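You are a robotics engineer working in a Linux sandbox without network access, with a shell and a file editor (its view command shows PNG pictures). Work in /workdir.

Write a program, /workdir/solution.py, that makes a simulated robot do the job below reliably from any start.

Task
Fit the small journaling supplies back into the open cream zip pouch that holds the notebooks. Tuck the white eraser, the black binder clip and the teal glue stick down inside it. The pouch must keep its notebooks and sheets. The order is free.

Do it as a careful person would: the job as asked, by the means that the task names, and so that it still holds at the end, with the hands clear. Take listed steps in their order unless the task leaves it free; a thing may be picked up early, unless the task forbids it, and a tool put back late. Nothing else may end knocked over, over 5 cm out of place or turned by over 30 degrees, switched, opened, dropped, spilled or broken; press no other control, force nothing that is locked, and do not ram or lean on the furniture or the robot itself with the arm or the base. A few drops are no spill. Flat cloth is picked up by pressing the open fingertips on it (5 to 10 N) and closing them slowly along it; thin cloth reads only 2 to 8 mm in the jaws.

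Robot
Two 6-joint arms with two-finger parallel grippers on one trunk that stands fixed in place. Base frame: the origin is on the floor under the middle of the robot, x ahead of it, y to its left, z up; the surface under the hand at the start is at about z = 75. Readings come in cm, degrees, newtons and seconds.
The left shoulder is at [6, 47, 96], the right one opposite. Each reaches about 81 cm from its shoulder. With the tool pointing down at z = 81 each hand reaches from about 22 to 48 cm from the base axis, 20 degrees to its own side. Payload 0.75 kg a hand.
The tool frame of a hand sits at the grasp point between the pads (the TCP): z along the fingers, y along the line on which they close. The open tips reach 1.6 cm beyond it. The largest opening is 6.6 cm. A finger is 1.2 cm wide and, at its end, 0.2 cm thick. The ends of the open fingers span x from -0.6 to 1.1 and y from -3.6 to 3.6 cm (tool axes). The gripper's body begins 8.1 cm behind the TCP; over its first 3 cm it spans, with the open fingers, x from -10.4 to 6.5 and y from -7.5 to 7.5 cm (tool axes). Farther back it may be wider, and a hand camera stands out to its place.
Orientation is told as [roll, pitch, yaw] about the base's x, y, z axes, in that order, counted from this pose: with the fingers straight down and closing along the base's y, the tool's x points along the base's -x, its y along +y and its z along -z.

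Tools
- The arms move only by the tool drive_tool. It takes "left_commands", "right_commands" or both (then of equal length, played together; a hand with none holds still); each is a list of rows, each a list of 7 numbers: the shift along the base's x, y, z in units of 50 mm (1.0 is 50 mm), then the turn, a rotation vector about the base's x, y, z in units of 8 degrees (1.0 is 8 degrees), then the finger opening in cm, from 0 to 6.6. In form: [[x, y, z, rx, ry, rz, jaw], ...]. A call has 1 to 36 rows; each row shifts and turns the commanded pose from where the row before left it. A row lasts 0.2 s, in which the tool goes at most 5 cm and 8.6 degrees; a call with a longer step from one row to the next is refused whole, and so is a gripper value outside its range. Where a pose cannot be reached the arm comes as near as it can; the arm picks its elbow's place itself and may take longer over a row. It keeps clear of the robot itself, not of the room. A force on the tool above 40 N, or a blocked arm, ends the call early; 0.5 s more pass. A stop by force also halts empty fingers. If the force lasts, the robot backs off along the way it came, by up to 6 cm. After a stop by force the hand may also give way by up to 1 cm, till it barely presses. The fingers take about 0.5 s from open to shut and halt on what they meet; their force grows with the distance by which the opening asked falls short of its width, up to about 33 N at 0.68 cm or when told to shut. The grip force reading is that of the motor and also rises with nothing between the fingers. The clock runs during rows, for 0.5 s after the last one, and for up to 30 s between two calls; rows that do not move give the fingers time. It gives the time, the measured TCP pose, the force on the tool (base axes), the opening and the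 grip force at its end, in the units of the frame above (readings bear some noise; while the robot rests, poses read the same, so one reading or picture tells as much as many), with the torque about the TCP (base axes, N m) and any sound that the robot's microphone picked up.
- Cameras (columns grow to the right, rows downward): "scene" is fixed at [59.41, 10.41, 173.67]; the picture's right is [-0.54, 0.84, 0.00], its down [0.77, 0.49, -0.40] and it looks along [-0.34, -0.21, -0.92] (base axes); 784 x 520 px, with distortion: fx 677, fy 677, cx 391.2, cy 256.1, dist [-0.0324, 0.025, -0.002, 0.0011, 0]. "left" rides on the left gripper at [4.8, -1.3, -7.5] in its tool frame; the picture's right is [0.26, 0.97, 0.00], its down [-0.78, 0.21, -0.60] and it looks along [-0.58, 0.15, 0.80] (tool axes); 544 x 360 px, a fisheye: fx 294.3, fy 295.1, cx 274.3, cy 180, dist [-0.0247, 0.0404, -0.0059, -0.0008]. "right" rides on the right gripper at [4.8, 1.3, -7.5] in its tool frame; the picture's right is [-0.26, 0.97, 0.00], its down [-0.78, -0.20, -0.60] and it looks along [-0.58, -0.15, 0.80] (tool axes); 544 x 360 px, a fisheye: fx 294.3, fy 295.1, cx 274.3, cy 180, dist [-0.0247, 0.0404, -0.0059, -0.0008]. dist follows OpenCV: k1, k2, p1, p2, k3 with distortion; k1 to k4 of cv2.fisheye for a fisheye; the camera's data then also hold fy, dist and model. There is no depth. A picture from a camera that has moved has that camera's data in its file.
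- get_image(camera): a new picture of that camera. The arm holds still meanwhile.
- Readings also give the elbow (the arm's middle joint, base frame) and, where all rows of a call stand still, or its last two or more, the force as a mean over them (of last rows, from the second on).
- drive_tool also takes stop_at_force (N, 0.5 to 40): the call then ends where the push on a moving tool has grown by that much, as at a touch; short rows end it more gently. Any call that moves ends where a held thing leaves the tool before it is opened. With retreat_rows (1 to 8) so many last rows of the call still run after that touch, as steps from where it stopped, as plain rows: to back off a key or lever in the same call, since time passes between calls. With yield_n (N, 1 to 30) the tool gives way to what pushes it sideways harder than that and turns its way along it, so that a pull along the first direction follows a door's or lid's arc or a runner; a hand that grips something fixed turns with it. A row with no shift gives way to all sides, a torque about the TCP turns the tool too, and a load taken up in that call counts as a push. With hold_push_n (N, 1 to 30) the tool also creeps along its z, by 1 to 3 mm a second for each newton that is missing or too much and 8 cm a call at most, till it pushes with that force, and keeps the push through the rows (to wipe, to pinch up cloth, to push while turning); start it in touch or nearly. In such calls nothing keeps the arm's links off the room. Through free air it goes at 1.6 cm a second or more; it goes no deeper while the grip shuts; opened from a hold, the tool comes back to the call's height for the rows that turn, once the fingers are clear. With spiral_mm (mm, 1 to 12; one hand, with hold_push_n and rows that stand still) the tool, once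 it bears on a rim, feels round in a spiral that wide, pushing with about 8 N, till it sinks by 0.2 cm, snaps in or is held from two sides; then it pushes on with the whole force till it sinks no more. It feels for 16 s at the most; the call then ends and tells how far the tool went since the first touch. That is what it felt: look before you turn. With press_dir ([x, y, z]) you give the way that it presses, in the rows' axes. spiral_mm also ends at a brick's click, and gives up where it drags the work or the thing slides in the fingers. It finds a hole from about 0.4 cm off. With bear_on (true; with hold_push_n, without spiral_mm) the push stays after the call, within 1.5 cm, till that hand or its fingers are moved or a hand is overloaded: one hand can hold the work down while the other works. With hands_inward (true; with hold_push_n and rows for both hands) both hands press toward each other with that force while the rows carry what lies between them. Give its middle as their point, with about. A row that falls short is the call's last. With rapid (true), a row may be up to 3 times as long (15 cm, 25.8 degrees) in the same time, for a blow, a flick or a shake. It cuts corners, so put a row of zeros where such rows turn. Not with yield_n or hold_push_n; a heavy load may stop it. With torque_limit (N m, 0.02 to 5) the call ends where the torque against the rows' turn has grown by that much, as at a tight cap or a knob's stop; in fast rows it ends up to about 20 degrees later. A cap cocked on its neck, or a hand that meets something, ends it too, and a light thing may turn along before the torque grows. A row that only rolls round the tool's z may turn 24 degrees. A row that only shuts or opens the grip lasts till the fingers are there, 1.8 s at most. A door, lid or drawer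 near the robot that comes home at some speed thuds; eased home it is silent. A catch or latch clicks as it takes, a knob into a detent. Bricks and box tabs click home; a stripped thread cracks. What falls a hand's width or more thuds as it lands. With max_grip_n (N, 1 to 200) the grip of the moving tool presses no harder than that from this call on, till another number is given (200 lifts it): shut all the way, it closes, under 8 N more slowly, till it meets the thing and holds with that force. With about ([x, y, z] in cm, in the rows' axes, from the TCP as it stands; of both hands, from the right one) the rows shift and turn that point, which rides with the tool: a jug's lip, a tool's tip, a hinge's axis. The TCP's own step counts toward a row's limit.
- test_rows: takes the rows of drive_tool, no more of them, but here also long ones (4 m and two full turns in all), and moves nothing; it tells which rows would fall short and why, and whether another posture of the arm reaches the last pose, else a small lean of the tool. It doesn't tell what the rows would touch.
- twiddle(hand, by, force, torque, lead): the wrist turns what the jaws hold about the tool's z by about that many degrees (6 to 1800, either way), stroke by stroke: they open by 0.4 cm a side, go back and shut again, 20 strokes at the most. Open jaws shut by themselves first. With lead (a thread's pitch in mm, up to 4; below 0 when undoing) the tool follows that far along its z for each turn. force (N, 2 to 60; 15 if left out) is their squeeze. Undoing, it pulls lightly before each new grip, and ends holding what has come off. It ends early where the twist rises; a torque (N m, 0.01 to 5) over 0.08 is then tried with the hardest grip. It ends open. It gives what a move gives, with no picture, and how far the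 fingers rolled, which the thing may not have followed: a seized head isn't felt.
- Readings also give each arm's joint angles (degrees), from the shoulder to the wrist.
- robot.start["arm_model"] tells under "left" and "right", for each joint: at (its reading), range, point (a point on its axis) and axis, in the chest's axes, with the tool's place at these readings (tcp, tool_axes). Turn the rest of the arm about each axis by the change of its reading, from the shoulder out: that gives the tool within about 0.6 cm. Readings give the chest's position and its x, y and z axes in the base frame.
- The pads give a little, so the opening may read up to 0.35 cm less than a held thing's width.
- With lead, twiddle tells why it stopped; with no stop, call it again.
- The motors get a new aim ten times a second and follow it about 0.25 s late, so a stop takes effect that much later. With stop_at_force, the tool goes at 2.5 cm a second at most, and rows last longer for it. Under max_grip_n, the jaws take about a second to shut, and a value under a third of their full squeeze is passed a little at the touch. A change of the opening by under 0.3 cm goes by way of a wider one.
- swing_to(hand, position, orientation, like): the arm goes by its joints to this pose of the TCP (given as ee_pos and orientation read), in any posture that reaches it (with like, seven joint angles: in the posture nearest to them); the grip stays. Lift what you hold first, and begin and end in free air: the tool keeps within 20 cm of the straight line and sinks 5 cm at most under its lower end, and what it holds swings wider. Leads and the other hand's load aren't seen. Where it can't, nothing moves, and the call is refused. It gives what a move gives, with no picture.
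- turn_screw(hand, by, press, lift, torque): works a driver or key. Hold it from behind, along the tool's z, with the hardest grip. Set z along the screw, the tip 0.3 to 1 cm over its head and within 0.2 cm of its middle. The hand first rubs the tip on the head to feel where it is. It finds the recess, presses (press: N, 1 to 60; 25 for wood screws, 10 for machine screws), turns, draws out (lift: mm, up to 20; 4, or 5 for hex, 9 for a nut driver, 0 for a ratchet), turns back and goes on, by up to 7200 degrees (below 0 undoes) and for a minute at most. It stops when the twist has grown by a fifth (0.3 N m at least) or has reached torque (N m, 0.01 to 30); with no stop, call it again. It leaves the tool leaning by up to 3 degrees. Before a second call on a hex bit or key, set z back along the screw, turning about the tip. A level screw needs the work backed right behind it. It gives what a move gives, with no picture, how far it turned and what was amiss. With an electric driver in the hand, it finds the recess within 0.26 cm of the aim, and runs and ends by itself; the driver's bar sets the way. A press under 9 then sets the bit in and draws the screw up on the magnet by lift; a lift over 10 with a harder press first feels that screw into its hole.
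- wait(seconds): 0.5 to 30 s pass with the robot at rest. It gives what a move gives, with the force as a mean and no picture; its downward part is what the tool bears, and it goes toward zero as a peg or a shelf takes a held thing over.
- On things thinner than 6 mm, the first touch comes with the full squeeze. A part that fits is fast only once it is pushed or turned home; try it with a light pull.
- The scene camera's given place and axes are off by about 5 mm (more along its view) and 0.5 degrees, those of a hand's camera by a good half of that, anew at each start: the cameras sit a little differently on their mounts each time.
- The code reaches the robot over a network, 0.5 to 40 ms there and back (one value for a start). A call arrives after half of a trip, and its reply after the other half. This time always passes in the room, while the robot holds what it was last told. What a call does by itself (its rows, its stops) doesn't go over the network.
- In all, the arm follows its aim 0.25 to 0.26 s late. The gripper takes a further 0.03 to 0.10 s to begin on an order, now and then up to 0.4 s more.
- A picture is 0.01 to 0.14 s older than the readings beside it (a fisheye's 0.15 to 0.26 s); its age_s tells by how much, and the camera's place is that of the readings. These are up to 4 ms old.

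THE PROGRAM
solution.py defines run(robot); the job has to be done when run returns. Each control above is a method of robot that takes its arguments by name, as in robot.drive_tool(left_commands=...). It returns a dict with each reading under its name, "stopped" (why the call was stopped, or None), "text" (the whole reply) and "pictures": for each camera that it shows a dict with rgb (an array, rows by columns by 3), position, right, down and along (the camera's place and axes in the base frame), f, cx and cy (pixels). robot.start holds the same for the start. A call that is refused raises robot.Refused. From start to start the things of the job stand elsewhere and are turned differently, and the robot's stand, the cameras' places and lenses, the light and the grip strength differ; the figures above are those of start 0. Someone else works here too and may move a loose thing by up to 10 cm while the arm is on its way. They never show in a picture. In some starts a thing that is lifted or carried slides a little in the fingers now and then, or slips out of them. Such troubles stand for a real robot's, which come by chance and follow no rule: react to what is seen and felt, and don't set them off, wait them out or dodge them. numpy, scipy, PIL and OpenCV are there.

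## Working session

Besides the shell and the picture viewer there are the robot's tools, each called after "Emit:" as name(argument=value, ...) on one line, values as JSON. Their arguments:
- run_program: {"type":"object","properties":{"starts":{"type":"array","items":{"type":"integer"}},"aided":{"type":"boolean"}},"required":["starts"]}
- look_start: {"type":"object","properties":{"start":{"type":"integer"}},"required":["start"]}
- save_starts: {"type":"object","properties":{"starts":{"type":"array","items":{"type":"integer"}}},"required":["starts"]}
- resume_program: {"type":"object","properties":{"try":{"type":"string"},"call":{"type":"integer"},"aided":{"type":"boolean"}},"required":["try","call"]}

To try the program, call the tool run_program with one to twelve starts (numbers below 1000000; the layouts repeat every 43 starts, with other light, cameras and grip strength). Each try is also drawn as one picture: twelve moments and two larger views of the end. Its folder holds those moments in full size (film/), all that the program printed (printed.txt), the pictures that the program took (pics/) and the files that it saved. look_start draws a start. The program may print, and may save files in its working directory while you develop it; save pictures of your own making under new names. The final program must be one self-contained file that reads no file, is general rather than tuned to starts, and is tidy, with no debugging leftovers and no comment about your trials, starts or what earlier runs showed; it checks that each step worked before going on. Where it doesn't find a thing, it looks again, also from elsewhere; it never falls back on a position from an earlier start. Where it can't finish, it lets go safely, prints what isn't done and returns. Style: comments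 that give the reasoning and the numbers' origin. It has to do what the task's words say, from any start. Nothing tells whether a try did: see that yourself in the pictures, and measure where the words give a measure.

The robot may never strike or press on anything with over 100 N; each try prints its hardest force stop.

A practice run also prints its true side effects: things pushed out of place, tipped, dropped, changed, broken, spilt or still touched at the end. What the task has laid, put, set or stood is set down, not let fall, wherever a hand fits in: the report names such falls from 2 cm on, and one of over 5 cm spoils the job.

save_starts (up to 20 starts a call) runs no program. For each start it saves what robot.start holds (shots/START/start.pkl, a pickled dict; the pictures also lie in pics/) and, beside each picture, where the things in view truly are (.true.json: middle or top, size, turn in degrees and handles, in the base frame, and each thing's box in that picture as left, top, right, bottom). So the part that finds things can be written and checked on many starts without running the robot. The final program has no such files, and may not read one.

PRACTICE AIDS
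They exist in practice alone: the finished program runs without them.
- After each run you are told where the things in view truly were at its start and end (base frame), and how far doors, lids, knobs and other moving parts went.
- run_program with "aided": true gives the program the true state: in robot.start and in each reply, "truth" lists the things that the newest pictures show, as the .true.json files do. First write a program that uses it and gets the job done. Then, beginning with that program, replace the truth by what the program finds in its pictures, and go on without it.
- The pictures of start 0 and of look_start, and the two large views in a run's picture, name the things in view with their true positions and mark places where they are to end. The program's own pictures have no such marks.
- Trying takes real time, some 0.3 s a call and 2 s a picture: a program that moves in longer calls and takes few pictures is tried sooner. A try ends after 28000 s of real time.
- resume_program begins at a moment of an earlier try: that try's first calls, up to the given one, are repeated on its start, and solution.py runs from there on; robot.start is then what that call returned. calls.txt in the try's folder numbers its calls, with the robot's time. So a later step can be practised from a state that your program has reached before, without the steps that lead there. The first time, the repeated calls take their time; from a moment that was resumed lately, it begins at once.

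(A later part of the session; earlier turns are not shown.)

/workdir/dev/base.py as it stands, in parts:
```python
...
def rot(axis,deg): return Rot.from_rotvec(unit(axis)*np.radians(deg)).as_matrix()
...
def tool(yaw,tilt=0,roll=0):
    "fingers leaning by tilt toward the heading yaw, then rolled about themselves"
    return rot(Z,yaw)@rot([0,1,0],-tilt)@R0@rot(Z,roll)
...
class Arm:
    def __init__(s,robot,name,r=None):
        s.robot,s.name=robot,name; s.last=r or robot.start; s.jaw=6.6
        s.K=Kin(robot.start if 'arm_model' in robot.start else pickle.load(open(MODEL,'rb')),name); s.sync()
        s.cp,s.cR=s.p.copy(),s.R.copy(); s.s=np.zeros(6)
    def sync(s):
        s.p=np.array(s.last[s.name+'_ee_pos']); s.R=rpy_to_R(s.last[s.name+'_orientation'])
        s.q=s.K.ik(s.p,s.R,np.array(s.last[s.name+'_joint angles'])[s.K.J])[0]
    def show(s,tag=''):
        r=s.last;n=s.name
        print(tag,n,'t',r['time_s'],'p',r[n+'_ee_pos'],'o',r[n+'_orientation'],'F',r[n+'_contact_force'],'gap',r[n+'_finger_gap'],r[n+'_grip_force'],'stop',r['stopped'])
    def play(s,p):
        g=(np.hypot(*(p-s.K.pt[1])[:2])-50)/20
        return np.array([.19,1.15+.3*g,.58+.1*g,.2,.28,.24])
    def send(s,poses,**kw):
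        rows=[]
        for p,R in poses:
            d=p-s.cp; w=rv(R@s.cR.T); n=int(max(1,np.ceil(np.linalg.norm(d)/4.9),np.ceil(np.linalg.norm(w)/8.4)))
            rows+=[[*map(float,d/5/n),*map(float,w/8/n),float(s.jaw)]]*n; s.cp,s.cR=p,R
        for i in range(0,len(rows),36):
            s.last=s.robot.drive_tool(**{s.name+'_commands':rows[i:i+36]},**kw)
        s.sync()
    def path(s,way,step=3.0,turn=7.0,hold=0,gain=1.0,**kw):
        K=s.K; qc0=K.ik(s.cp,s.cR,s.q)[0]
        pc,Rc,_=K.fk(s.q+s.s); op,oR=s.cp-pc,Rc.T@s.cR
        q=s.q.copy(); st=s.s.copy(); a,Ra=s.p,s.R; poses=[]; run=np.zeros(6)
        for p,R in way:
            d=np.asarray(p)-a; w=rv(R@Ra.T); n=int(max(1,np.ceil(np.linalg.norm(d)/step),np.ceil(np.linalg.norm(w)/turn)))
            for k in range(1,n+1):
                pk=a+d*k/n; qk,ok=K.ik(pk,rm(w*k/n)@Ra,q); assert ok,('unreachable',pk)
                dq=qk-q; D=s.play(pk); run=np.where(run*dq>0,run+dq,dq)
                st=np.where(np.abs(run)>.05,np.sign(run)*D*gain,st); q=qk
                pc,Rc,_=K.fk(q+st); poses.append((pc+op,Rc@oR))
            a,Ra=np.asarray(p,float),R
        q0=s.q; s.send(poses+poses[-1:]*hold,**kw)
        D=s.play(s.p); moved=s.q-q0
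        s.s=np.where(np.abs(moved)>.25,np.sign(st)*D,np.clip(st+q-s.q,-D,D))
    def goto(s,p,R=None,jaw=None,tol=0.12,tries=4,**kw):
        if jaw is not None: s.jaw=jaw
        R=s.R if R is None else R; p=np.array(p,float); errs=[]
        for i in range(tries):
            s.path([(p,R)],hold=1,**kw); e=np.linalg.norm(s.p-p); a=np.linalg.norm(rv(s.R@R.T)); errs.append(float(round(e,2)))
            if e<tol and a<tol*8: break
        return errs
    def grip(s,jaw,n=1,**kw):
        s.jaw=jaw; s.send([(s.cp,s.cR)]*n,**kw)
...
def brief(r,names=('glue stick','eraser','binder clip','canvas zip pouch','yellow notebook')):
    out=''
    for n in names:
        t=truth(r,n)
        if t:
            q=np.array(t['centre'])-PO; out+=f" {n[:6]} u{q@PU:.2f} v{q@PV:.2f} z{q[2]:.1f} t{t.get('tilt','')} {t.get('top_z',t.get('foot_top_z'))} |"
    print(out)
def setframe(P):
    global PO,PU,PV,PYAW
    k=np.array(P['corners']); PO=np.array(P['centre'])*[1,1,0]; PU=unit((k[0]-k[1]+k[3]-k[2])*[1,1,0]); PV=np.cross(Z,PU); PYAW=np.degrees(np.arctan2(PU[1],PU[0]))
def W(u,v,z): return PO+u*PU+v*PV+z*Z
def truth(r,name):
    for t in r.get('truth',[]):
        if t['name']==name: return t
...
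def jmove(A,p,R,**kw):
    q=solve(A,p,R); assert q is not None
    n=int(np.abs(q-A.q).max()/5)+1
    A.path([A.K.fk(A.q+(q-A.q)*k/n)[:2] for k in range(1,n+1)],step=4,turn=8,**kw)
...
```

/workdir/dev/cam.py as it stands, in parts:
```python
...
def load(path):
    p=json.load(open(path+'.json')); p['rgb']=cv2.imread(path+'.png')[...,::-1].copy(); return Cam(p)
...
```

```bash
cd /workdir; cat dev/cam.py dev/pics.py dev/mont.py dev/last.sh dev/truths.py; cat dev/rim3d.py
```

```text
import numpy as np, cv2, json, pickle
class Cam:
    def __init__(s,pic):
        s.rgb=pic.get('rgb'); s.c=np.array(pic['position'],float)
        M=np.array([pic['right'],pic['down'],pic['along']],float); U,_,V=np.linalg.svd(M); s.M=U@V
        s.f=np.array([pic['f'],pic.get('fy',pic['f'])]); s.pp=np.array([pic['cx'],pic['cy']]); s.k=np.array(pic['dist'],float); s.fish=pic['model']=='fisheye'
    def px(s,P):
        q=(np.asarray(P,float)-s.c)@s.M.T; k=s.k
        if s.fish:
            r=np.hypot(q[...,0],q[...,1])+1e-9; t=np.arctan2(r,q[...,2]); t2=t*t
            d=t*(1+t2*(k[0]+t2*(k[1]+t2*(k[2]+t2*k[3]))))
            xy=q[...,:2]*(d/r)[...,None]
        else:
            x=q[...,0]/q[...,2];y=q[...,1]/q[...,2];r2=x*x+y*y;g=1+r2*(k[0]+r2*(k[1]+r2*k[4]))
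            xy=np.stack([x*g+2*k[2]*x*y+k[3]*(r2+2*x*x),y*g+k[2]*(r2+2*y*y)+2*k[3]*x*y],-1)
        return xy*s.f+s.pp
    def ray(s,uv):
        uv=np.asarray(uv,float); sh=uv.shape[:-1]; K=np.array([[s.f[0],0,s.pp[0]],[0,s.f[1],s.pp[1]],[0,0,1]])
        n=(cv2.fisheye.undistortPoints if s.fish else cv2.undistortPoints)(uv.reshape(-1,1,2),K,s.k).reshape(-1,2)
        d=np.c_[n,np.ones(len(n))]@s.M; d/=np.linalg.norm(d,axis=1)[:,None]
        return d.reshape(*sh,3)
    def on_z(s,uv,z):
        d=s.ray(uv); return s.c+d*((z-s.c[2])/d[...,2])[...,None]
def load(path):
    p=json.load(open(path+'.json')); p['rgb']=cv2.imread(path+'.png')[...,::-1].copy(); return Cam(p)
def truths(s):
    th={}
    for c in ('scene','left','right'):
        for t in json.load(open(f'shots/{s}/pics/000_{c}.true.json'))['things']: th.setdefault(t['name'],t)
    return th
def pframe(p):
    k=np.array(p['corners']); c=np.array(p['centre'],float)*[1,1,0]
    d=(k[0]-k[1]+k[3]-k[2])*[1,1,0]; d/=np.linalg.norm(d); return c,d,np.cross([0,0,1.],d)
def ortho(cam,o,u,v,z,ur=(-14,14),vr=(-6,6),res=0.03):
    U,V=np.meshgrid(np.arange(ur[0],ur[1],res),np.arange(vr[1],vr[0],-res))
    P=o*[1,1,0]+U[...,None]*u+V[...,None]*v+[0,0,z]
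    m=cam.px(P).astype(np.float32)
    im=cv2.remap(cam.rgb,m[...,0],m[...,1],cv2.INTER_CUBIC)[...,::-1].copy()
    return im
def grid(im,ur,vr,res):
    for a in range(int(ur[0]),int(ur[1])):
        for b in range(int(vr[0]),int(vr[1])):
            cv2.circle(im,(int((a-ur[0])/res),int((vr[1]-b)/res)),2 if (a%5 or b%5) else 4,(0,0,255) if a and b else (255,0,0),-1)
    return im
import sys,glob,cv2; sys.path.insert(0,'/workdir/dev')
from mont import mont
from cam import *
# usage: pics.py run-glob [scene-centre x y]
d=sorted(glob.glob('/workdir/runs/'+sys.argv[1]+'*'))[-1]
f=sorted(glob.glob(d+'/pics/*.png')); f=[x for x in f if '/000_' not in x]
lo=int(sys.argv[2]) if len(sys.argv)>2 else 0; hi=int(sys.argv[3]) if len(sys.argv)>3 else 999
f=f[lo:hi]; s=int(d.split('start')[-1])%43; o=np.array(truths(s)['canvas zip pouch']['centre'])
ims=[]
for x in f:
    im=cv2.imread(x)
    if 'scene' in x:
        c=load(x[:-4]); a,b=c.px(o+[0,0,3]); k=c.f[0]/np.linalg.norm(c.c-o)*32/400
        im=cv2.warpAffine(im,np.array([[k,0,a-200*k],[0,k,b-150*k]]),(400,300),flags=cv2.INTER_CUBIC|cv2.WARP_INVERSE_MAP)
    else: im=im[0:300,72:472]
    ims.append(im)
mont(ims,'/workdir/view/m.png',min(4,len(ims)),1 if len(ims)>8 else 1.1,[x.split('/')[-1][:-4] for x in f])
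import cv2,numpy as np,sys
def mont(files,out,cols=3,scale=1.0,labels=None):
    ims=[cv2.imread(f) if isinstance(f,str) else f for f in files]
    ims=[cv2.resize(i,None,fx=scale,fy=scale,interpolation=cv2.INTER_AREA if scale<1 else cv2.INTER_CUBIC) for i in ims]
    h=max(i.shape[0] for i in ims); w=max(i.shape[1] for i in ims)
    rows=(len(ims)+cols-1)//cols
    M=np.zeros((rows*h,cols*w,3),np.uint8)
    for k,i in enumerate(ims):
        r,c=divmod(k,cols); M[r*h:r*h+i.shape[0],c*w:c*w+i.shape[1]]=i
        if labels: cv2.putText(M,str(labels[k]),(c*w+4,r*h+16),0,0.5,(0,255,255),1)
    cv2.imwrite(out,M)
if __name__=='__main__':
    mont(sys.argv[4:],sys.argv[1],int(sys.argv[2]),float(sys.argv[3]),[f.split('/')[-1][:-4] for f in sys.argv[4:]])
d=$(ls -d /workdir/runs/*|tail -1); cut -c1-${1:-220} $d/printed.txt | sed 's/np.float64//g'
import json,pickle,numpy as np,sys
for s in range(60):
    th={}
    for c in ('scene','left','right'):
        for t in json.load(open(f'shots/{s}/pics/000_{c}.true.json'))['things']:
            th.setdefault(t['name'],t)
    st=pickle.load(open(f'shots/{s}/start.pkl','rb'))
    p=th['canvas zip pouch']; c=np.array(p['corners'])
    d=c[0]-c[1]; e=c[1]-c[2]
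    out=f"{s:2d} pouch {p['centre']} yaw {np.degrees(np.arctan2(d[1],d[0])):.0f} L{np.linalg.norm(d):.1f} W{np.linalg.norm(e):.1f} top {p['top_z']}"
    for n in ('glue stick','eraser','binder clip'):
        t=th.get(n)
        out+=f" | {n[:2]} {t['centre']} {t['size']} y{t['yaw']:.0f} t{t['tilt']}" if t else f' | {n} NONE'
    print(out)
import sys; sys.path.insert(0,'dev')
from cam import *; from mont import mont
from scipy.interpolate import CubicSpline
from scipy.optimize import least_squares, minimize
from scipy.ndimage import map_coordinates
np.set_printoptions(precision=2,suppress=True,linewidth=200)
Lw=np.array([(-10.6,0.5),(-9,1.1),(-7,2.2),(-5,2.8),(-2.5,3.05),(0,3.15),(2.5,3.35),(4.5,3.45),(6,3.0),(7.3,2.0),(8.7,0.6)])
Rw=np.array([(-10.6,0.4),(-9,-0.4),(-7,-1.8),(-5,-2.8),(-2.5,-3.4),(0,-3.55),(2.5,-3.4),(4.5,-2.8),(6,-2.0),(7.3,-1.0),(8.7,0.2)])
us=np.linspace(-9.5,8,36)
# per picture: rim ridge points and the yellow book's centre line, on rectified pictures
obs=[]
for s in range(60):
    c=load(f'shots/{s}/pics/000_scene'); T=truths(s); o,u,v=pframe(T['canvas zip pouch'])
    res=0.05; im=ortho(c,o,u,v,87.8,(-14,14),(-8,8),res).astype(np.float32); g=cv2.GaussianBlur(im.mean(2),(0,0),1.5)
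    ridge=g-cv2.GaussianBlur(g,(0,0),7)
    pts=np.vstack([np.c_[us,CubicSpline(w[:,0],w[:,1])(us)] for w in (Lw,Rw)])
    def samp(I,p): return map_coordinates(I,[(8-p[...,1])/res,(p[...,0]+14)/res],order=1)
    best=max((samp(ridge,pts+[a,b]).mean(),a,b) for a in np.arange(-2,2,.1) for b in np.arange(-2,2,.1))
    if best[0]<22 or (im.sum(2)==0)[80:240,40:520].any(): continue
    sh=np.array(best[1:]); dv=np.arange(-.5,.51,.02)
    prof=samp(ridge,(pts+sh)[:,None]+np.c_[0*dv,dv][None]); k=prof.argmax(1); ok=prof.max(1)>15
    P=pts+sh+np.c_[0*k,dv[k]]
    yel=cv2.GaussianBlur((im[...,2]+im[...,1])/2-im[...,0],(0,0),1); cl=c.c-o; cl=np.array([cl@u,cl@v,cl[2]])
    vv=np.arange(-2,2,.02)+sh[1]; uu=np.arange(-3,5,.1)+sh[0]
    y=samp(yel,np.stack(np.meshgrid(uu,vv),-1)).mean(1); d=np.gradient(y)
    lo,hi=vv[d.argmax()],vv[d.argmin()]
    obs.append((s,cl,P,ok,sh,lo,hi)); print(s,cl,sh,round(best[0]),round(lo-sh[1],2),round(hi-sh[1],2))
pickle.dump(obs,open('dev/rimobs.pkl','wb'))
def proj(cl,P): return cl[:2]+(P[:,:2]-cl[:2])*((cl[2]-87.8)/(cl[2]-P[:,2]))[:,None]
n=len(Lw); m=len(obs)
def res(x):
    out=[]; V=x[:2*n].reshape(2,n); Zs=x[2*n:4*n].reshape(2,n); S=x[4*n:].reshape(m,2); ud=np.linspace(-10.6,8.7,120)
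    for (s,cl,P,ok,sh,lo,hi),t in zip(obs,S):
        for w in range(2):
            Q=proj(cl,np.c_[ud,CubicSpline(Lw[:,0],V[w])(ud),CubicSpline(Lw[:,0],Zs[w])(ud)])+t
            p=P[36*w:36*w+36]; out.append((np.interp(p[:,0],Q[:,0],Q[:,1])-p[:,1])*ok[36*w:36*w+36])
        e=proj(cl,np.array([[1,-0.55,86.5],[1,0.75,86.5]]))+t
        out.append([3*(e[0,1]-lo if cl[1]>0 else e[1,1]-hi)]); out.append(t*.05)
    out.append(np.diff(Zs,2).ravel()*.3)
    return np.concatenate(out)
x=least_squares(res,np.r_[Lw[:,1],Rw[:,1],np.full(2*n,87.8),np.concatenate([o[4] for o in obs])],loss='soft_l1',f_scale=.08).x
print('u',Lw[:,0]);print(x[:4*n].reshape(4,n)); print(np.median(np.abs(res(x))), x[4*n:].reshape(m,2).mean(0))
```

View /workdir/start0/pics/000_scene.png

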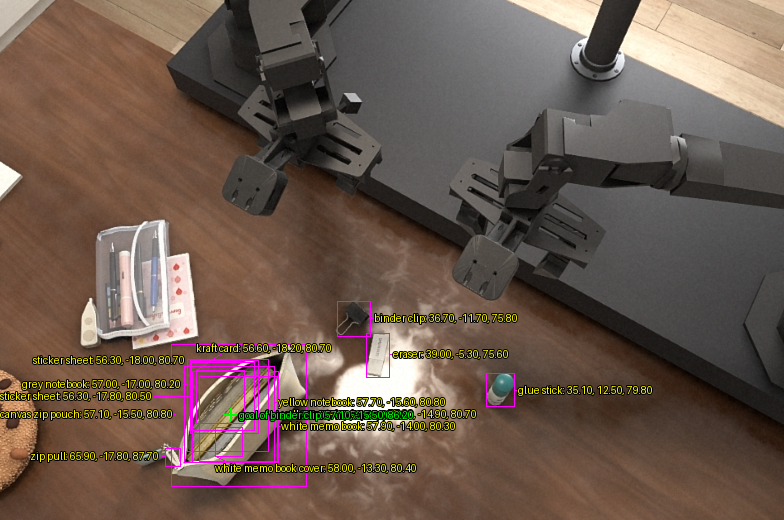

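```bash
cd /workdir; python dev/truths.py | head -43 | cut -c1-260; cat solution.py | sed -n '110,200p'; python dev/pics.py 011
```

```text
 0 pouch [57.1, -15.5, 80.8] yaw -8 L16.8 W6.4 top 87.8 | gl [35.1, 12.5, 79.8] [2.5, 2.4, 9.7] y152 t0 | er [39.0, -5.3, 75.6] [6.2, 2.2, 1.2] y21 t0 | bi [36.7, -11.7, 75.8] [3.2, 5.3, 1.7] y-101 t0
 1 pouch [67.1, -5.5, 80.8] yaw -8 L16.8 W6.4 top 87.8 | gl [31.9, 11.5, 79.8] [2.5, 2.4, 9.7] y-37 t0 | er [22.1, 4.1, 75.6] [6.2, 2.2, 1.2] y-95 t0 | bi [39.3, -12.8, 75.8] [3.2, 5.3, 1.7] y17 t0
 2 pouch [62.1, -0.5, 80.8] yaw -8 L16.8 W6.4 top 87.8 | gl [36.6, 18.6, 79.8] [2.5, 2.4, 9.7] y124 t0 | er [22.7, 17.5, 75.6] [6.2, 2.2, 1.2] y-91 t0 | bi [30.1, -13.0, 75.8] [3.2, 5.3, 1.7] y-140 t0
 3 pouch [57.1, -5.5, 80.8] yaw -8 L16.8 W6.4 top 87.8 | gl [34.6, 3.3, 79.8] [2.5, 2.4, 9.7] y26 t0 | er [32.2, -20.8, 75.6] [6.2, 2.2, 1.2] y-65 t0 | bi [35.0, -42.1, 75.8] [3.2, 5.3, 1.7] y72 t0
 4 pouch [57.1, -5.5, 80.8] yaw -8 L16.8 W6.4 top 87.8 | gl [20.8, 18.6, 79.8] [2.5, 2.4, 9.7] y-147 t0 | er [23.3, 6.3, 75.6] [6.2, 2.2, 1.2] y97 t0 | bi [42.2, 1.5, 75.8] [3.2, 5.3, 1.7] y16 t0
 5 pouch [67.1, -15.5, 80.8] yaw -8 L16.8 W6.4 top 87.8 | gl [44.6, 7.0, 79.8] [2.5, 2.4, 9.7] y-7 t0 | er [40.4, -6.0, 75.6] [6.2, 2.2, 1.2] y68 t0 | bi [25.3, -25.8, 75.8] [3.2, 5.3, 1.7] y146 t0
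 6 pouch [57.1, -5.5, 80.8] yaw -8 L16.8 W6.4 top 87.8 | gl [30.6, 29.3, 79.8] [2.5, 2.4, 9.7] y20 t0 | er [41.6, -2.5, 75.6] [6.2, 2.2, 1.2] y123 t0 | bi [42.0, -13.4, 75.8] [3.2, 5.3, 1.7] y58 t0
 7 pouch [62.1, -0.5, 80.8] yaw -8 L16.8 W6.4 top 87.8 | gl [29.7, 17.6, 79.8] [2.5, 2.4, 9.7] y120 t0 | er [39.2, 2.4, 75.6] [6.2, 2.2, 1.2] y-164 t0 | bi [29.6, -21.2, 75.8] [3.2, 5.3, 1.7] y25 t0
 8 pouch [62.1, -0.5, 80.8] yaw -8 L16.8 W6.4 top 87.8 | gl [33.9, 27.0, 79.8] [2.5, 2.4, 9.7] y112 t0 | er [27.1, 2.6, 75.6] [6.2, 2.2, 1.2] y-158 t0 | bi [29.1, -14.8, 75.8] [3.2, 5.3, 1.7] y-37 t0
 9 pouch [57.1, -0.5, 80.8] yaw -8 L16.8 W6.4 top 87.8 | gl [33.7, 13.7, 79.8] [2.5, 2.4, 9.7] y144 t0 | er [24.8, 11.2, 75.6] [6.2, 2.2, 1.2] y82 t0 | bi [32.6, -22.7, 75.8] [3.2, 5.3, 1.7] y-9 t0
10 pouch [57.1, -0.5, 80.8] yaw -8 L16.8 W6.4 top 87.8 | gl [41.9, 12.3, 79.8] [2.5, 2.4, 9.7] y-122 t0 | er [44.1, -10.4, 75.6] [6.2, 2.2, 1.2] y90 t0 | bi [40.5, -2.9, 75.8] [3.2, 5.3, 1.7] y103 t0
11 pouch [62.1, -0.5, 80.8] yaw -8 L16.8 W6.4 top 87.8 | gl [37.8, 35.1, 79.8] [2.5, 2.4, 9.7] y-127 t0 | er [31.5, -2.1, 75.6] [6.2, 2.2, 1.2] y-128 t0 | bi [23.5, 7.0, 75.8] [3.2, 5.3, 1.7] y-79 t0
12 pouch [62.1, -0.5, 80.8] yaw -8 L16.8 W6.4 top 87.8 | gl [43.1, 10.9, 79.8] [2.5, 2.4, 9.7] y-156 t0 | er [33.4, 7.8, 75.6] [6.2, 2.2, 1.2] y-64 t0 | bi [21.8, -13.8, 75.8] [3.2, 5.3, 1.7] y155 t0
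13 pouch [62.1, -5.5, 80.8] yaw -8 L16.8 W6.4 top 87.8 | gl [40.0, 12.5, 79.8] [2.5, 2.4, 9.7] y-4 t0 | er [37.4, -28.1, 75.6] [6.2, 2.2, 1.2] y-41 t0 | bi [27.0, -27.3, 75.8] [3.2, 5.3, 1.7] y-53 t0
14 pouch [57.1, -5.5, 80.8] yaw -8 L16.8 W6.4 top 87.8 | gl [30.0, 20.8, 79.8] [2.5, 2.4, 9.7] y-174 t0 | er [36.3, -0.7, 75.6] [6.2, 2.2, 1.2] y-151 t0 | bi [31.4, -25.8, 75.8] [3.2, 5.3, 1.7] y80 t0
15 pouch [62.1, -0.5, 80.8] yaw -8 L16.8 W6.4 top 87.8 | gl [48.4, 8.3, 79.8] [2.5, 2.4, 9.7] y-70 t0 | er [34.3, -6.3, 75.6] [6.2, 2.2, 1.2] y-84 t0 | bi [37.8, -26.5, 75.8] [3.2, 5.3, 1.7] y29 t0
16 pouch [57.1, -0.5, 80.8] yaw -8 L16.8 W6.4 top 87.8 | gl [47.3, 22.1, 79.8] [2.5, 2.4, 9.7] y-55 t0 | er [31.5, 8.3, 75.6] [6.2, 2.2, 1.2] y-106 t0 | bi [32.7, -11.9, 75.8] [3.2, 5.3, 1.7] y-43 t0
17 pouch [62.1, -0.5, 80.8] yaw -8 L16.8 W6.4 top 87.8 | gl [39.7, 17.1, 79.8] [2.5, 2.4, 9.7] y-39 t0 | er [37.2, -2.1, 75.6] [6.2, 2.2, 1.2] y135 t0 | bi [22.8, -21.2, 75.8] [3.2, 5.3, 1.7] y-75 t0
18 pouch [62.1, -0.5, 80.8] yaw -8 L16.8 W6.4 top 87.8 | gl [51.7, 25.0, 79.8] [2.5, 2.4, 9.7] y134 t0 | er [27.0, 17.4, 75.6] [6.2, 2.2, 1.2] y-27 t0 | bi [36.7, -15.1, 75.8] [3.2, 5.3, 1.7] y-159 t0
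19 pouch [62.1, 4.5, 80.8] yaw -8 L16.8 W6.4 top 87.8 | gl [46.4, 13.8, 79.8] [2.5, 2.4, 9.7] y-53 t0 | er [35.0, 5.4, 75.6] [6.2, 2.2, 1.2] y-125 t0 | bi [24.5, 1.0, 75.8] [3.2, 5.3, 1.7] y-47 t0
20 pouch [62.1, -0.5, 80.8] yaw -8 L16.8 W6.4 top 87.8 | gl [40.3, 28.9, 79.8] [2.5, 2.4, 9.7] y26 t0 | er [35.2, 19.2, 75.6] [6.2, 2.2, 1.2] y-87 t0 | bi [48.2, -9.7, 75.8] [3.2, 5.3, 1.7] y-69 t0
21 pouch [67.1, -5.5, 80.8] yaw -8 L16.8 W6.4 top 87.8 | gl [37.3, 15.2, 79.8] [2.5, 2.4, 9.7] y60 t0 | er [32.3, -14.4, 75.6] [6.2, 2.2, 1.2] y112 t0 | bi [24.8, -28.6, 75.8] [3.2, 5.3, 1.7] y118 t0
22 pouch [57.1, -5.5, 80.8] yaw -8 L16.8 W6.4 top 87.8 | gl [26.8, 17.7, 79.8] [2.5, 2.4, 9.7] y-149 t0 | er [38.0, -8.5, 75.6] [6.2, 2.2, 1.2] y-121 t0 | bi [27.7, 5.2, 75.8] [3.2, 5.3, 1.7] y131 t0
23 pouch [62.1, -5.5, 80.8] yaw -8 L16.8 W6.4 top 87.8 | gl [29.5, 16.4, 79.8] [2.5, 2.4, 9.7] y59 t0 | er [41.9, 20.7, 75.6] [6.2, 2.2, 1.2] y-15 t0 | bi [29.9, -8.9, 75.8] [3.2, 5.3, 1.7] y13 t0
24 pouch [62.1, -5.5, 80.8] yaw -8 L16.8 W6.4 top 87.8 | gl [35.7, 8.4, 79.8] [2.5, 2.4, 9.7] y36 t0 | er [32.3, 1.4, 75.6] [6.2, 2.2, 1.2] y-104 t0 | bi [44.1, -11.7, 75.8] [3.2, 5.3, 1.7] y9 t0
25 pouch [62.1, 4.5, 80.8] yaw -8 L16.8 W6.4 top 87.8 | gl [31.1, 30.0, 79.8] [2.5, 2.4, 9.7] y138 t0 | er [46.7, 18.6, 75.6] [6.2, 2.2, 1.2] y-79 t0 | bi [25.5, 8.2, 75.8] [3.2, 5.3, 1.7] y-179 t0
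26 pouch [58.4, 29.4, 80.8] yaw 37 L17.0 W6.4 top 87.8 | gl [36.1, 26.6, 79.8] [2.5, 2.4, 9.7] y-1 t0 | er [32.5, 1.8, 75.6] [6.2, 2.2, 1.2] y-135 t0 | bi [57.2, -16.8, 75.8] [3.2, 5.3, 1.7] y76 t0
27 pouch [62.1, -0.5, 80.8] yaw -8 L16.8 W6.4 top 87.8 | gl [51.4, 9.5, 79.8] [2.5, 2.4, 9.7] y-78 t0 | er [41.4, 5.2, 75.6] [6.2, 2.2, 1.2] y84 t0 | bi [46.1, -6.5, 75.8] [3.2, 5.3, 1.7] y-31 t0
28 pouch [57.1, 4.5, 80.8] yaw -8 L16.8 W6.4 top 87.8 | gl [44.3, 38.4, 79.8] [2.5, 2.4, 9.7] y-56 t0 | er [24.3, 8.4, 75.6] [6.2, 2.2, 1.2] y-148 t0 | bi [37.3, -3.4, 75.8] [3.2, 5.3, 1.7] y101 t0
29 pouch [67.1, -5.5, 80.8] yaw -8 L16.8 W6.4 top 87.8 | gl [30.6, 19.3, 79.8] [2.5, 2.4, 9.7] y56 t0 | er [32.9, -11.4, 75.6] [6.2, 2.2, 1.2] y-108 t0 | bi [26.5, -22.4, 75.8] [3.2, 5.3, 1.7] y-142 t0
30 pouch [62.1, -0.5, 80.8] yaw -8 L16.8 W6.4 top 87.8 | gl [51.5, 23.2, 79.8] [2.5, 2.4, 9.7] y-30 t0 | er [26.2, 8.4, 75.6] [6.2, 2.2, 1.2] y34 t0 | bi [25.2, -9.6, 75.8] [3.2, 5.3, 1.7] y72 t0
31 pouch [57.1, -5.5, 80.8] yaw -8 L16.8 W6.4 top 87.8 | gl [45.3, 9.8, 79.8] [2.5, 2.4, 9.7] y69 t0 | er [43.3, -8.3, 75.6] [6.2, 2.2, 1.2] y-151 t0 | bi [34.3, -27.1, 75.8] [3.2, 5.3, 1.7] y114 t0
32 pouch [67.1, -5.5, 80.8] yaw -8 L16.8 W6.4 top 87.8 | gl [44.9, -1.5, 79.8] [2.5, 2.4, 9.7] y-78 t0 | er [46.0, -8.8, 75.6] [6.2, 2.2, 1.2] y-175 t0 | bi [31.2, -23.1, 75.8] [3.2, 5.3, 1.7] y178 t0
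33 pouch [67.1, -15.5, 80.8] yaw -8 L16.8 W6.4 top 87.8 | gl [49.3, 8.5, 79.8] [2.5, 2.4, 9.7] y-167 t0 | er [32.5, -3.9, 75.6] [6.2, 2.2, 1.2] y-86 t0 | bi [30.6, -16.7, 75.8] [3.2, 5.3, 1.7] y-89 t0
34 pouch [57.1, -5.5, 80.8] yaw -8 L16.8 W6.4 top 87.8 | gl [39.8, 21.0, 79.8] [2.5, 2.4, 9.7] y19 t0 | er [37.2, 14.0, 75.6] [6.2, 2.2, 1.2] y176 t0 | bi [24.5, -17.0, 75.8] [3.2, 5.3, 1.7] y147 t0
35 pouch [58.4, 36.5, 80.8] yaw 37 L16.9 W6.4 top 87.8 | gl [35.6, 26.0, 79.8] [2.5, 2.4, 9.7] y131 t0 | er [29.8, 5.7, 75.6] [6.2, 2.2, 1.2] y-100 t0 | bi [47.2, 9.2, 75.8] [3.2, 5.3, 1.7] y-132 t0
36 pouch [62.1, 4.5, 80.8] yaw -8 L16.8 W6.4 top 87.8 | gl [47.5, 27.8, 79.8] [2.5, 2.4, 9.7] y-164 t0 | er [39.5, 15.0, 75.6] [6.2, 2.2, 1.2] y-111 t0 | bi [27.5, -4.5, 75.8] [3.2, 5.3, 1.7] y172 t0
37 pouch [62.1, -5.5, 80.8] yaw -8 L16.8 W6.4 top 87.8 | gl [57.6, 13.2, 79.8] [2.5, 2.4, 9.7] y-160 t0 | er [39.5, -1.3, 75.6] [6.2, 2.2, 1.2] y-93 t0 | bi [38.2, -23.4, 75.8] [3.2, 5.3, 1.7] y-36 t0
38 pouch [67.1, -5.5, 80.8] yaw -8 L16.8 W6.4 top 87.8 | gl [46.1, 30.2, 79.8] [2.5, 2.4, 9.7] y-106 t0 | er [47.2, 13.6, 75.6] [6.2, 2.2, 1.2] y-5 t0 | bi [30.9, -9.1, 75.8] [3.2, 5.3, 1.7] y9 t0
39 pouch [62.1, -0.5, 80.8] yaw -8 L16.8 W6.4 top 87.8 | gl [43.3, 26.3, 79.8] [2.5, 2.4, 9.7] y-136 t0 | er [39.8, 4.2, 75.6] [6.2, 2.2, 1.2] y-177 t0 | bi [45.2, -7.6, 75.8] [3.2, 5.3, 1.7] y86 t0
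40 pouch [67.1, -5.5, 80.8] yaw -8 L16.8 W6.4 top 87.8 | gl [23.6, 10.3, 79.8] [2.5, 2.4, 9.7] y41 t0 | er [34.0, 3.1, 75.6] [6.2, 2.2, 1.2] y-118 t0 | bi [34.2, -25.4, 75.8] [3.2, 5.3, 1.7] y65 t0
41 pouch [40.8, 47.1, 80.8] yaw 37 L16.9 W6.4 top 87.8 | gl [24.1, 27.8, 79.8] [2.5, 2.4, 9.7] y51 t0 | er [23.9, 10.9, 75.6] [6.2, 2.2, 1.2] y-172 t0 | bi [53.0, 0.1, 75.8] [3.2, 5.3, 1.7] y-4 t0
42 pouch [57.1, -5.5, 80.8] yaw -8 L16.8 W6.4 top 87.8 | gl [42.7, 21.6, 79.8] [2.5, 2.4, 9.7] y-51 t0 | er [30.9, -5.4, 75.6] [6.2, 2.2, 1.2] y53 t0 | bi [20.7, -11.7, 75.8] [3.2, 5.3, 1.7] y127 t0
    A=Arm(robot,name); A.jaw=jaw; return A
N=('glue stick','eraser','canvas zip pouch')
def run(robot):
    L=again(robot,'left',3)
    setframe({'centre': [58.4, 36.5, 80.8], 'corners': [[63.3, 44.1, 75.0], [49.8, 33.9, 75.0], [53.7, 28.8, 75.1], [67.1, 39.1, 75.0]]})
    e=np.array([29.8,5.7,75.6]); h=rot(Z,-100)@[1,0,0]; R=tool(-100,45)
    t=e-1.8*h-0.9*R[:,2]; t[2]=76.9
    L.jaw=4; jmove(L,t+[0,0,12],R); print(L.goto(t+[0,0,2],R)); robot.get_image(camera='left')
    print(L.goto(t,R)); L.show(); L.grip(0); L.show(); brief(robot.get_image(camera='left'),N)
    L.goto(L.p+[0,0,15],tries=1)
    R=tool(PYAW-45,45,180)
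    jmove(L,W(-5.5,1,100),R); print(L.goto(W(-5.5,1,96),R)); r=robot.get_image(camera='left'); brief(r,N); E=truth(r,'eraser'); print(E, L.q)
    off=L.p-np.array(E['centre']); print(off)
    def put(u,v,foot,**kw):
        print(L.goto(W(u,v,foot+3.1)+off,R,**kw)); L.show(); brief(robot.get_image(camera='left'),N); robot.get_image(camera='scene')
    put(-5.5,1,86.9)
    put(-8.1,2.4,86.9,step=.5)
    put(-8.1,2.4,84.5,step=.5,tries=1)
    put(-8.1,2.4,82,step=.5,tries=1)
    put(-8.1,2.4,80.5,step=.5,tries=1)
    L.grip(2.8,2); L.goto(L.p+[0,0,8],tries=1);  brief(robot.get_image(camera='left'),N); brief(robot.get_image(camera='scene'),N)
```

View /workdir/view/m.png

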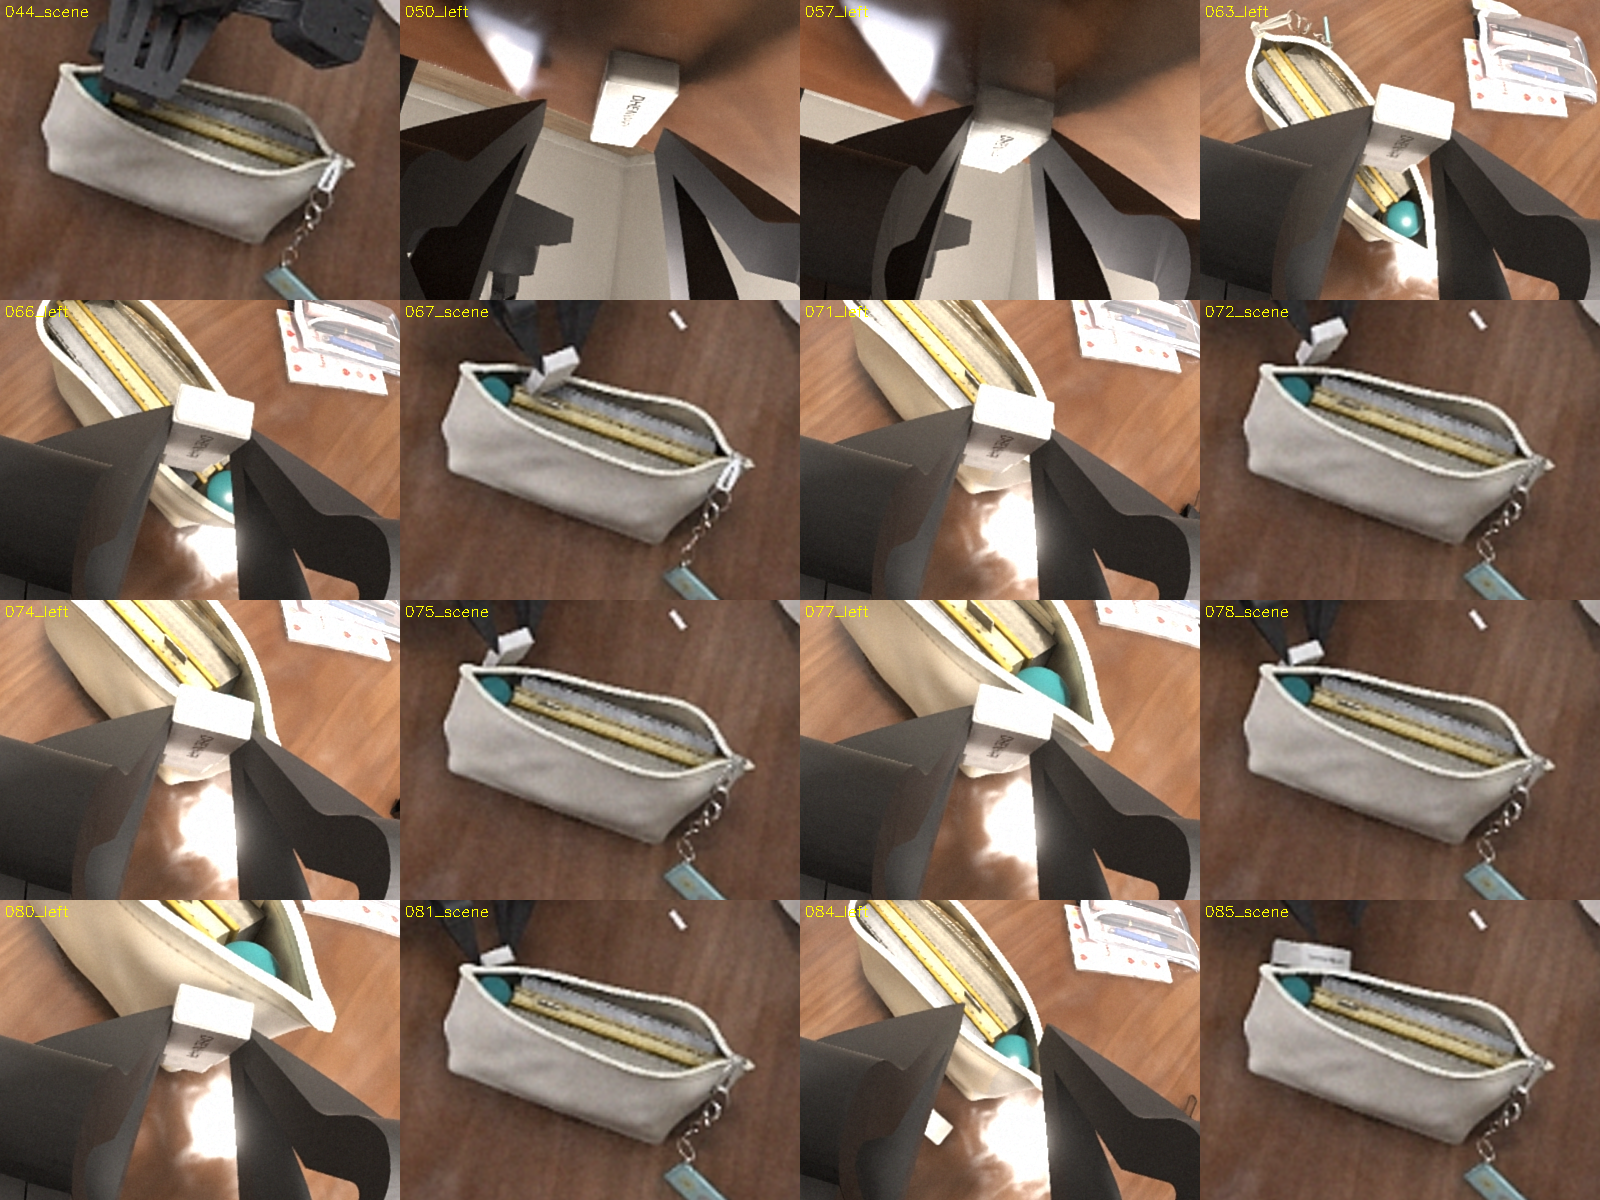

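```bash
cd /workdir; ls start0 start0/pics pics | head -40; cat shots/0/pics/000_scene.true.json | python -c "
import json,sys
d=json.load(sys.stdin)
print(d.keys())
for k in d:
    if k!='things': print(k,d[k])
for t in d['things']: print(t)
" | cut -c1-330; ls runs/009_start35; cat runs/009_start35/calls.txt | head -8
```

```text
pics:

start0:
pics

start0/pics:
000_left.json
000_left.png
000_right.json
000_right.png
000_scene.json
000_scene.png
dict_keys(['time_s', 'things'])
time_s 0.0
{'name': 'glue stick', 'centre': [35.1, 12.5, 79.8], 'size': [2.5, 2.4, 9.7], 'yaw': 152.0, 'tilt': 0, 'foot_top_z': [75.0, 84.7], 'box': [486, 373, 514, 406]}
{'name': 'canvas zip pouch', 'centre': [57.1, -15.5, 80.8], 'corners': [[65.9, -13.5, 75.0], [49.2, -11.3, 75.0], [48.3, -17.6, 75.1], [65.1, -19.9, 75.0]], 'top_z': 87.8, 'box': [171, 344, 306, 486]}
{'name': 'eraser', 'centre': [39.0, -5.3, 75.6], 'size': [6.2, 2.2, 1.2], 'yaw': 21.0, 'tilt': 0, 'foot_top_z': [75.0, 76.2], 'box': [366, 333, 389, 377]}
{'name': 'binder clip', 'centre': [36.7, -11.7, 75.8], 'size': [3.2, 5.3, 1.7], 'yaw': -101.0, 'tilt': 0, 'foot_top_z': [75.0, 76.7], 'box': [337, 301, 370, 336]}
{'name': 'sticker sheet', 'centre': [56.3, -18.0, 80.7], 'corners': [[62.1, -18.5, 86.2], [50.6, -17.0, 86.2], [50.5, -17.3, 75.1], [62.0, -18.9, 75.1]], 'top_z': 86.2, 'own_corners': [[50.5, -17.3, 75.1], [62.0, -18.9, 75.1], [62.1, -18.5, 86.2], [50.6, -17.0, 86.2]], 'lies_open': 0.1, 'box': [191, 362, 254, 430]}
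{'name': 'sticker sheet', 'centre': [56.3, -17.8, 80.5], 'corners': [[62.4, -18.5, 85.9], [50.3, -16.9, 85.9], [50.2, -17.1, 75.1], [62.3, -18.7, 75.1]], 'top_z': 85.9, 'own_corners': [[50.2, -17.1, 75.1], [62.3, -18.7, 75.1], [62.4, -18.5, 85.9], [50.3, -16.9, 85.9]], 'lies_open': 0.1, 'box': [190, 360, 258, 433]}
{'name': 'kraft card', 'centre': [56.6, -18.2, 80.7], 'corners': [[61.1, -18.5, 86.3], [52.2, -17.4, 86.3], [52.2, -17.8, 75.1], [61.1, -18.9, 75.1]], 'top_z': 86.3, 'own_corners': [[52.2, -17.8, 75.1], [61.1, -18.9, 75.1], [61.1, -18.5, 86.3], [52.2, -17.4, 86.3]], 'lies_open': 0.12, 'box': [196, 370, 244, 423]}
{'name': 'grey notebook', 'centre': [57.0, -17.0, 80.2], 'size': [10.3, 14.4, 1.5], 'yaw': 83.0, 'tilt': 91, 'foot_top_z': [75.1, 85.4], 'box': [187, 359, 268, 451]}
{'name': 'grey notebook cover', 'centre': [57.1, -16.2, 80.3], 'handles': [[57.2, -16.1, 85.2]], 'moves': 'turns', 'axis': [-0.99, 0.13, 0.0], 'pivot': [57.1, -16.2, 75.2], 'now': -0.0, 'shut_open': [0.0, 180.0]}
{'name': 'yellow notebook cover', 'centre': [57.8, -14.9, 80.7], 'handles': [[57.8, -14.9, 85.7]], 'moves': 'turns', 'axis': [-0.99, 0.13, 0.0], 'pivot': [57.8, -15.0, 75.4], 'now': 0.0, 'shut_open': [0.0, 180.0], 'box': [192, 371, 278, 462]}
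{'name': 'yellow notebook', 'centre': [57.7, -15.6, 80.8], 'size': [11.4, 15.6, 1.0], 'yaw': 82.0, 'tilt': 90, 'foot_top_z': [75.1, 86.5], 'box': [184, 366, 274, 462]}
{'name': 'white memo book', 'centre': [57.9, -14.0, 80.3], 'size': [10.4, 14.6, 1.1], 'yaw': -90.0, 'tilt': 90, 'foot_top_z': [75.1, 85.5], 'box': [199, 376, 277, 461]}
{'name': 'white memo book cover', 'centre': [58.0, -13.3, 80.4], 'handles': [[58.0, -13.4, 85.3]], 'moves': 'turns', 'axis': [-0.99, 0.14, 0.0], 'pivot': [58.0, -13.3, 75.2], 'now': -0.0, 'shut_open': [0.0, 180.0], 'box': [215, 427, 242, 456]}
{'name': 'black sticker album cover', 'centre': [57.9, -12.8, 80.0], 'handles': [[57.9, -12.9, 84.5]], 'moves': 'turns', 'axis': [-0.99, 0.13, 0.0], 'pivot': [57.9, -12.8, 75.2], 'now': -0.0, 'shut_open': [0.0, 180.0]}
{'name': 'black sticker album', 'centre': [57.9, -13.1, 79.9], 'size': [9.6, 12.8, 0.3], 'yaw': -97.0, 'tilt': 89, 'foot_top_z': [75.1, 84.7]}
{'name': 'zip pull', 'centre': [65.9, -17.8, 87.7], 'handles': [[65.8, -18.0, 87.7]], 'moves': 'turns', 'axis': [0.95, -0.3, 0.05], 'pivot': [66.3, -16.4, 87.9], 'now': -5.5, 'shut_open': [0.0, 25.0], 'box': [165, 448, 180, 466]}
calls.txt
film
film.png
pics
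printed.txt
solution.py
1 3.2 s drive_tool
2 4.1 s drive_tool
3 5.2 s drive_tool
4 6.2 s drive_tool
5 7.9 s drive_tool
6 10.4 s drive_tool
7 11.3 s drive_tool
8 12.3 s drive_tool
```

```bash
cd /workdir; python - <<'E'
import re
s=open('dev/base.py').read()
s=s.replace("""            s.last=s.robot.drive_tool(**{s.name+'_commands':rows[i:i+36]},**kw)
        s.sync()
""","""            s.last=s.robot.drive_tool(**{s.name+'_commands':rows[i:i+36]},**kw)
            if s.last['stopped']: print('STOP',s.last['stopped']); break
        s.sync()
        if s.last['stopped']: s.cp,s.cR=s.p.copy(),s.R.copy(); s.s=np.zeros(6)
""").replace("""        D=s.play(s.p); moved=s.q-q0
""","""        if s.last['stopped']: return
        D=s.play(s.p); moved=s.q-q0
""").replace("if e<tol and a<tol*8: break","if (e<tol and a<tol*8) or s.last['stopped']: break")
open('dev/base.py','w').write(s)
import pickle,numpy as np
st=pickle.load(open('shots/7/start.pkl','rb')); print(st['arm_model']['right']); 
E
cat dev/base.py > solution.py; cat >> solution.py <<'E'
N=('eraser','canvas zip pouch','yellow notebook','white memo book','black sticker album','grey notebook')
def run(robot):
    r=robot.start; setframe(truth(r,'canvas zip pouch')); A=Arm(robot,'right')
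    E=truth(r,'eraser') or truth(robot.get_image(camera='scene'),'eraser')
    mode={39.2:'A',43.3:'B',38.0:'C',30.9:'D'}[E['centre'][0]]; print(mode)
    def target(E):
        e=np.array(E['centre']); yaw=(E['yaw']-50+90)%180-90+50; h=rot(Z,yaw)@[1,0,0]; R=tool(yaw,40)
        t=e-2.6*h-0.7*R[:,2]; t[2]=77.3
        return t,R
    t,R=target(E); A.jaw=4; jmove(A,t+[0,0,9],R); A.goto(t+[0,0,2.5],R,tries=1)
    t,R=target(truth(robot.get_image(camera='right'),'eraser'))
    print(A.goto(t,R,tries=2)); A.show(); A.grip(0); A.show(); print(truth(robot.get_image(camera='right'),'eraser'))
    A.goto(A.p+[0,0,15],tries=1)
    hd,tilt={'A':(70,58),'B':(55,50),'C':(75,55),'D':(75,55)}[mode]
    R=tool(PYAW+hd,tilt,180)
    u0={'A':-3,'B':-5.5,'C':-3,'D':-4.5}[mode]; v0={'A':1.2,'B':0,'C':-1.6,'D':1.0}[mode]
    jmove(A,W(u0,v0-1,100),R); print(A.goto(W(u0,v0-1,96.5),R,tries=2)); r=robot.get_image(camera='right'); brief(r,N); E=truth(r,'eraser'); print(E, A.q.round())
    ax=tool(PYAW+hd,tilt-50)[:,2]
    off=A.p-np.array(E['centre'])-3.1*ax; print(off)
    def put(u,v,foot,**kw):
        print((u,v,foot),A.goto(W(u,v,foot)+off,R,**kw),'F',A.last['right_contact_force']); r=robot.get_image(camera='right'); brief(r,N); robot.get_image(camera='scene')
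    k=dict(step=.5,tries=1)
    if mode=='A':
        put(-3,1.5,86,tries=2); put(-3,3.8,85.9,**k); put(-3,3.8,83.5,**k); put(-3,3.6,80.5,**k)
    if mode=='D':
        put(-4.5,1.3,86,tries=2); put(-5,3.7,85.9,**k); put(-5,3.7,83.5,**k); put(-5,3.5,80.5,**k)
    if mode=='B':
        put(-5.5,0,86.8,tries=2); put(-8.6,0,86.7,**k); put(-8.4,0,83,**k); put(-8,-2,82.5,**k); put(-8,-2,81,**k)
    if mode=='C':
        put(-3,-1.5,85.8,tries=2); put(-3,0.4,85.7,**k); put(-3,0.4,83.5,**k); put(-3,0,81,**k)
    A.grip(2.9,2); A.goto(A.p+[0,0,4]-4*R[:,2],tries=1);  brief(robot.get_image(camera='right'),N); brief(robot.get_image(camera='scene'),N)
E
```

```text
{'at': [51.08, 12.82, 0.0, 72.54, 0.04, 95.37, 51.03], 'range': [[-175.0, 175.0], [-104.0, 70.0], [0.0, 0.0], [2.0, 178.0], [-175.0, 175.0], [-105.0, 126.0], [-175.0, 175.0]], 'point': [[6.0, -47.0, -4.81], [6.0, -47.0, 0.0], [6.0, -47.0, 0.0], [13.83, -37.3, 27.93], [26.35, -21.79, 29.55], [32.62, -14.04, 30.36], [32.53, -14.14, 19.88]], 'axis': [[0.0, 0.0, 1.0], [-0.778, 0.6282, 0.0], [0.0, 0.0, 0.0], [-0.778, 0.6282, 0.0], [0.6262, 0.7755, 0.0809], [-0.778, 0.6282, 0.0007], [-0.0086, -0.0096, -0.9999]], 'slides': [False, False, False, False, False, False, False], 'tcp': [32.45, -14.23, 10.38], 'tool_axes': [[-1.0, -0.0001, 0.0078], [-0.0002, 1.0, -0.0096], [-0.0078, -0.0096, -0.9999]]}
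```

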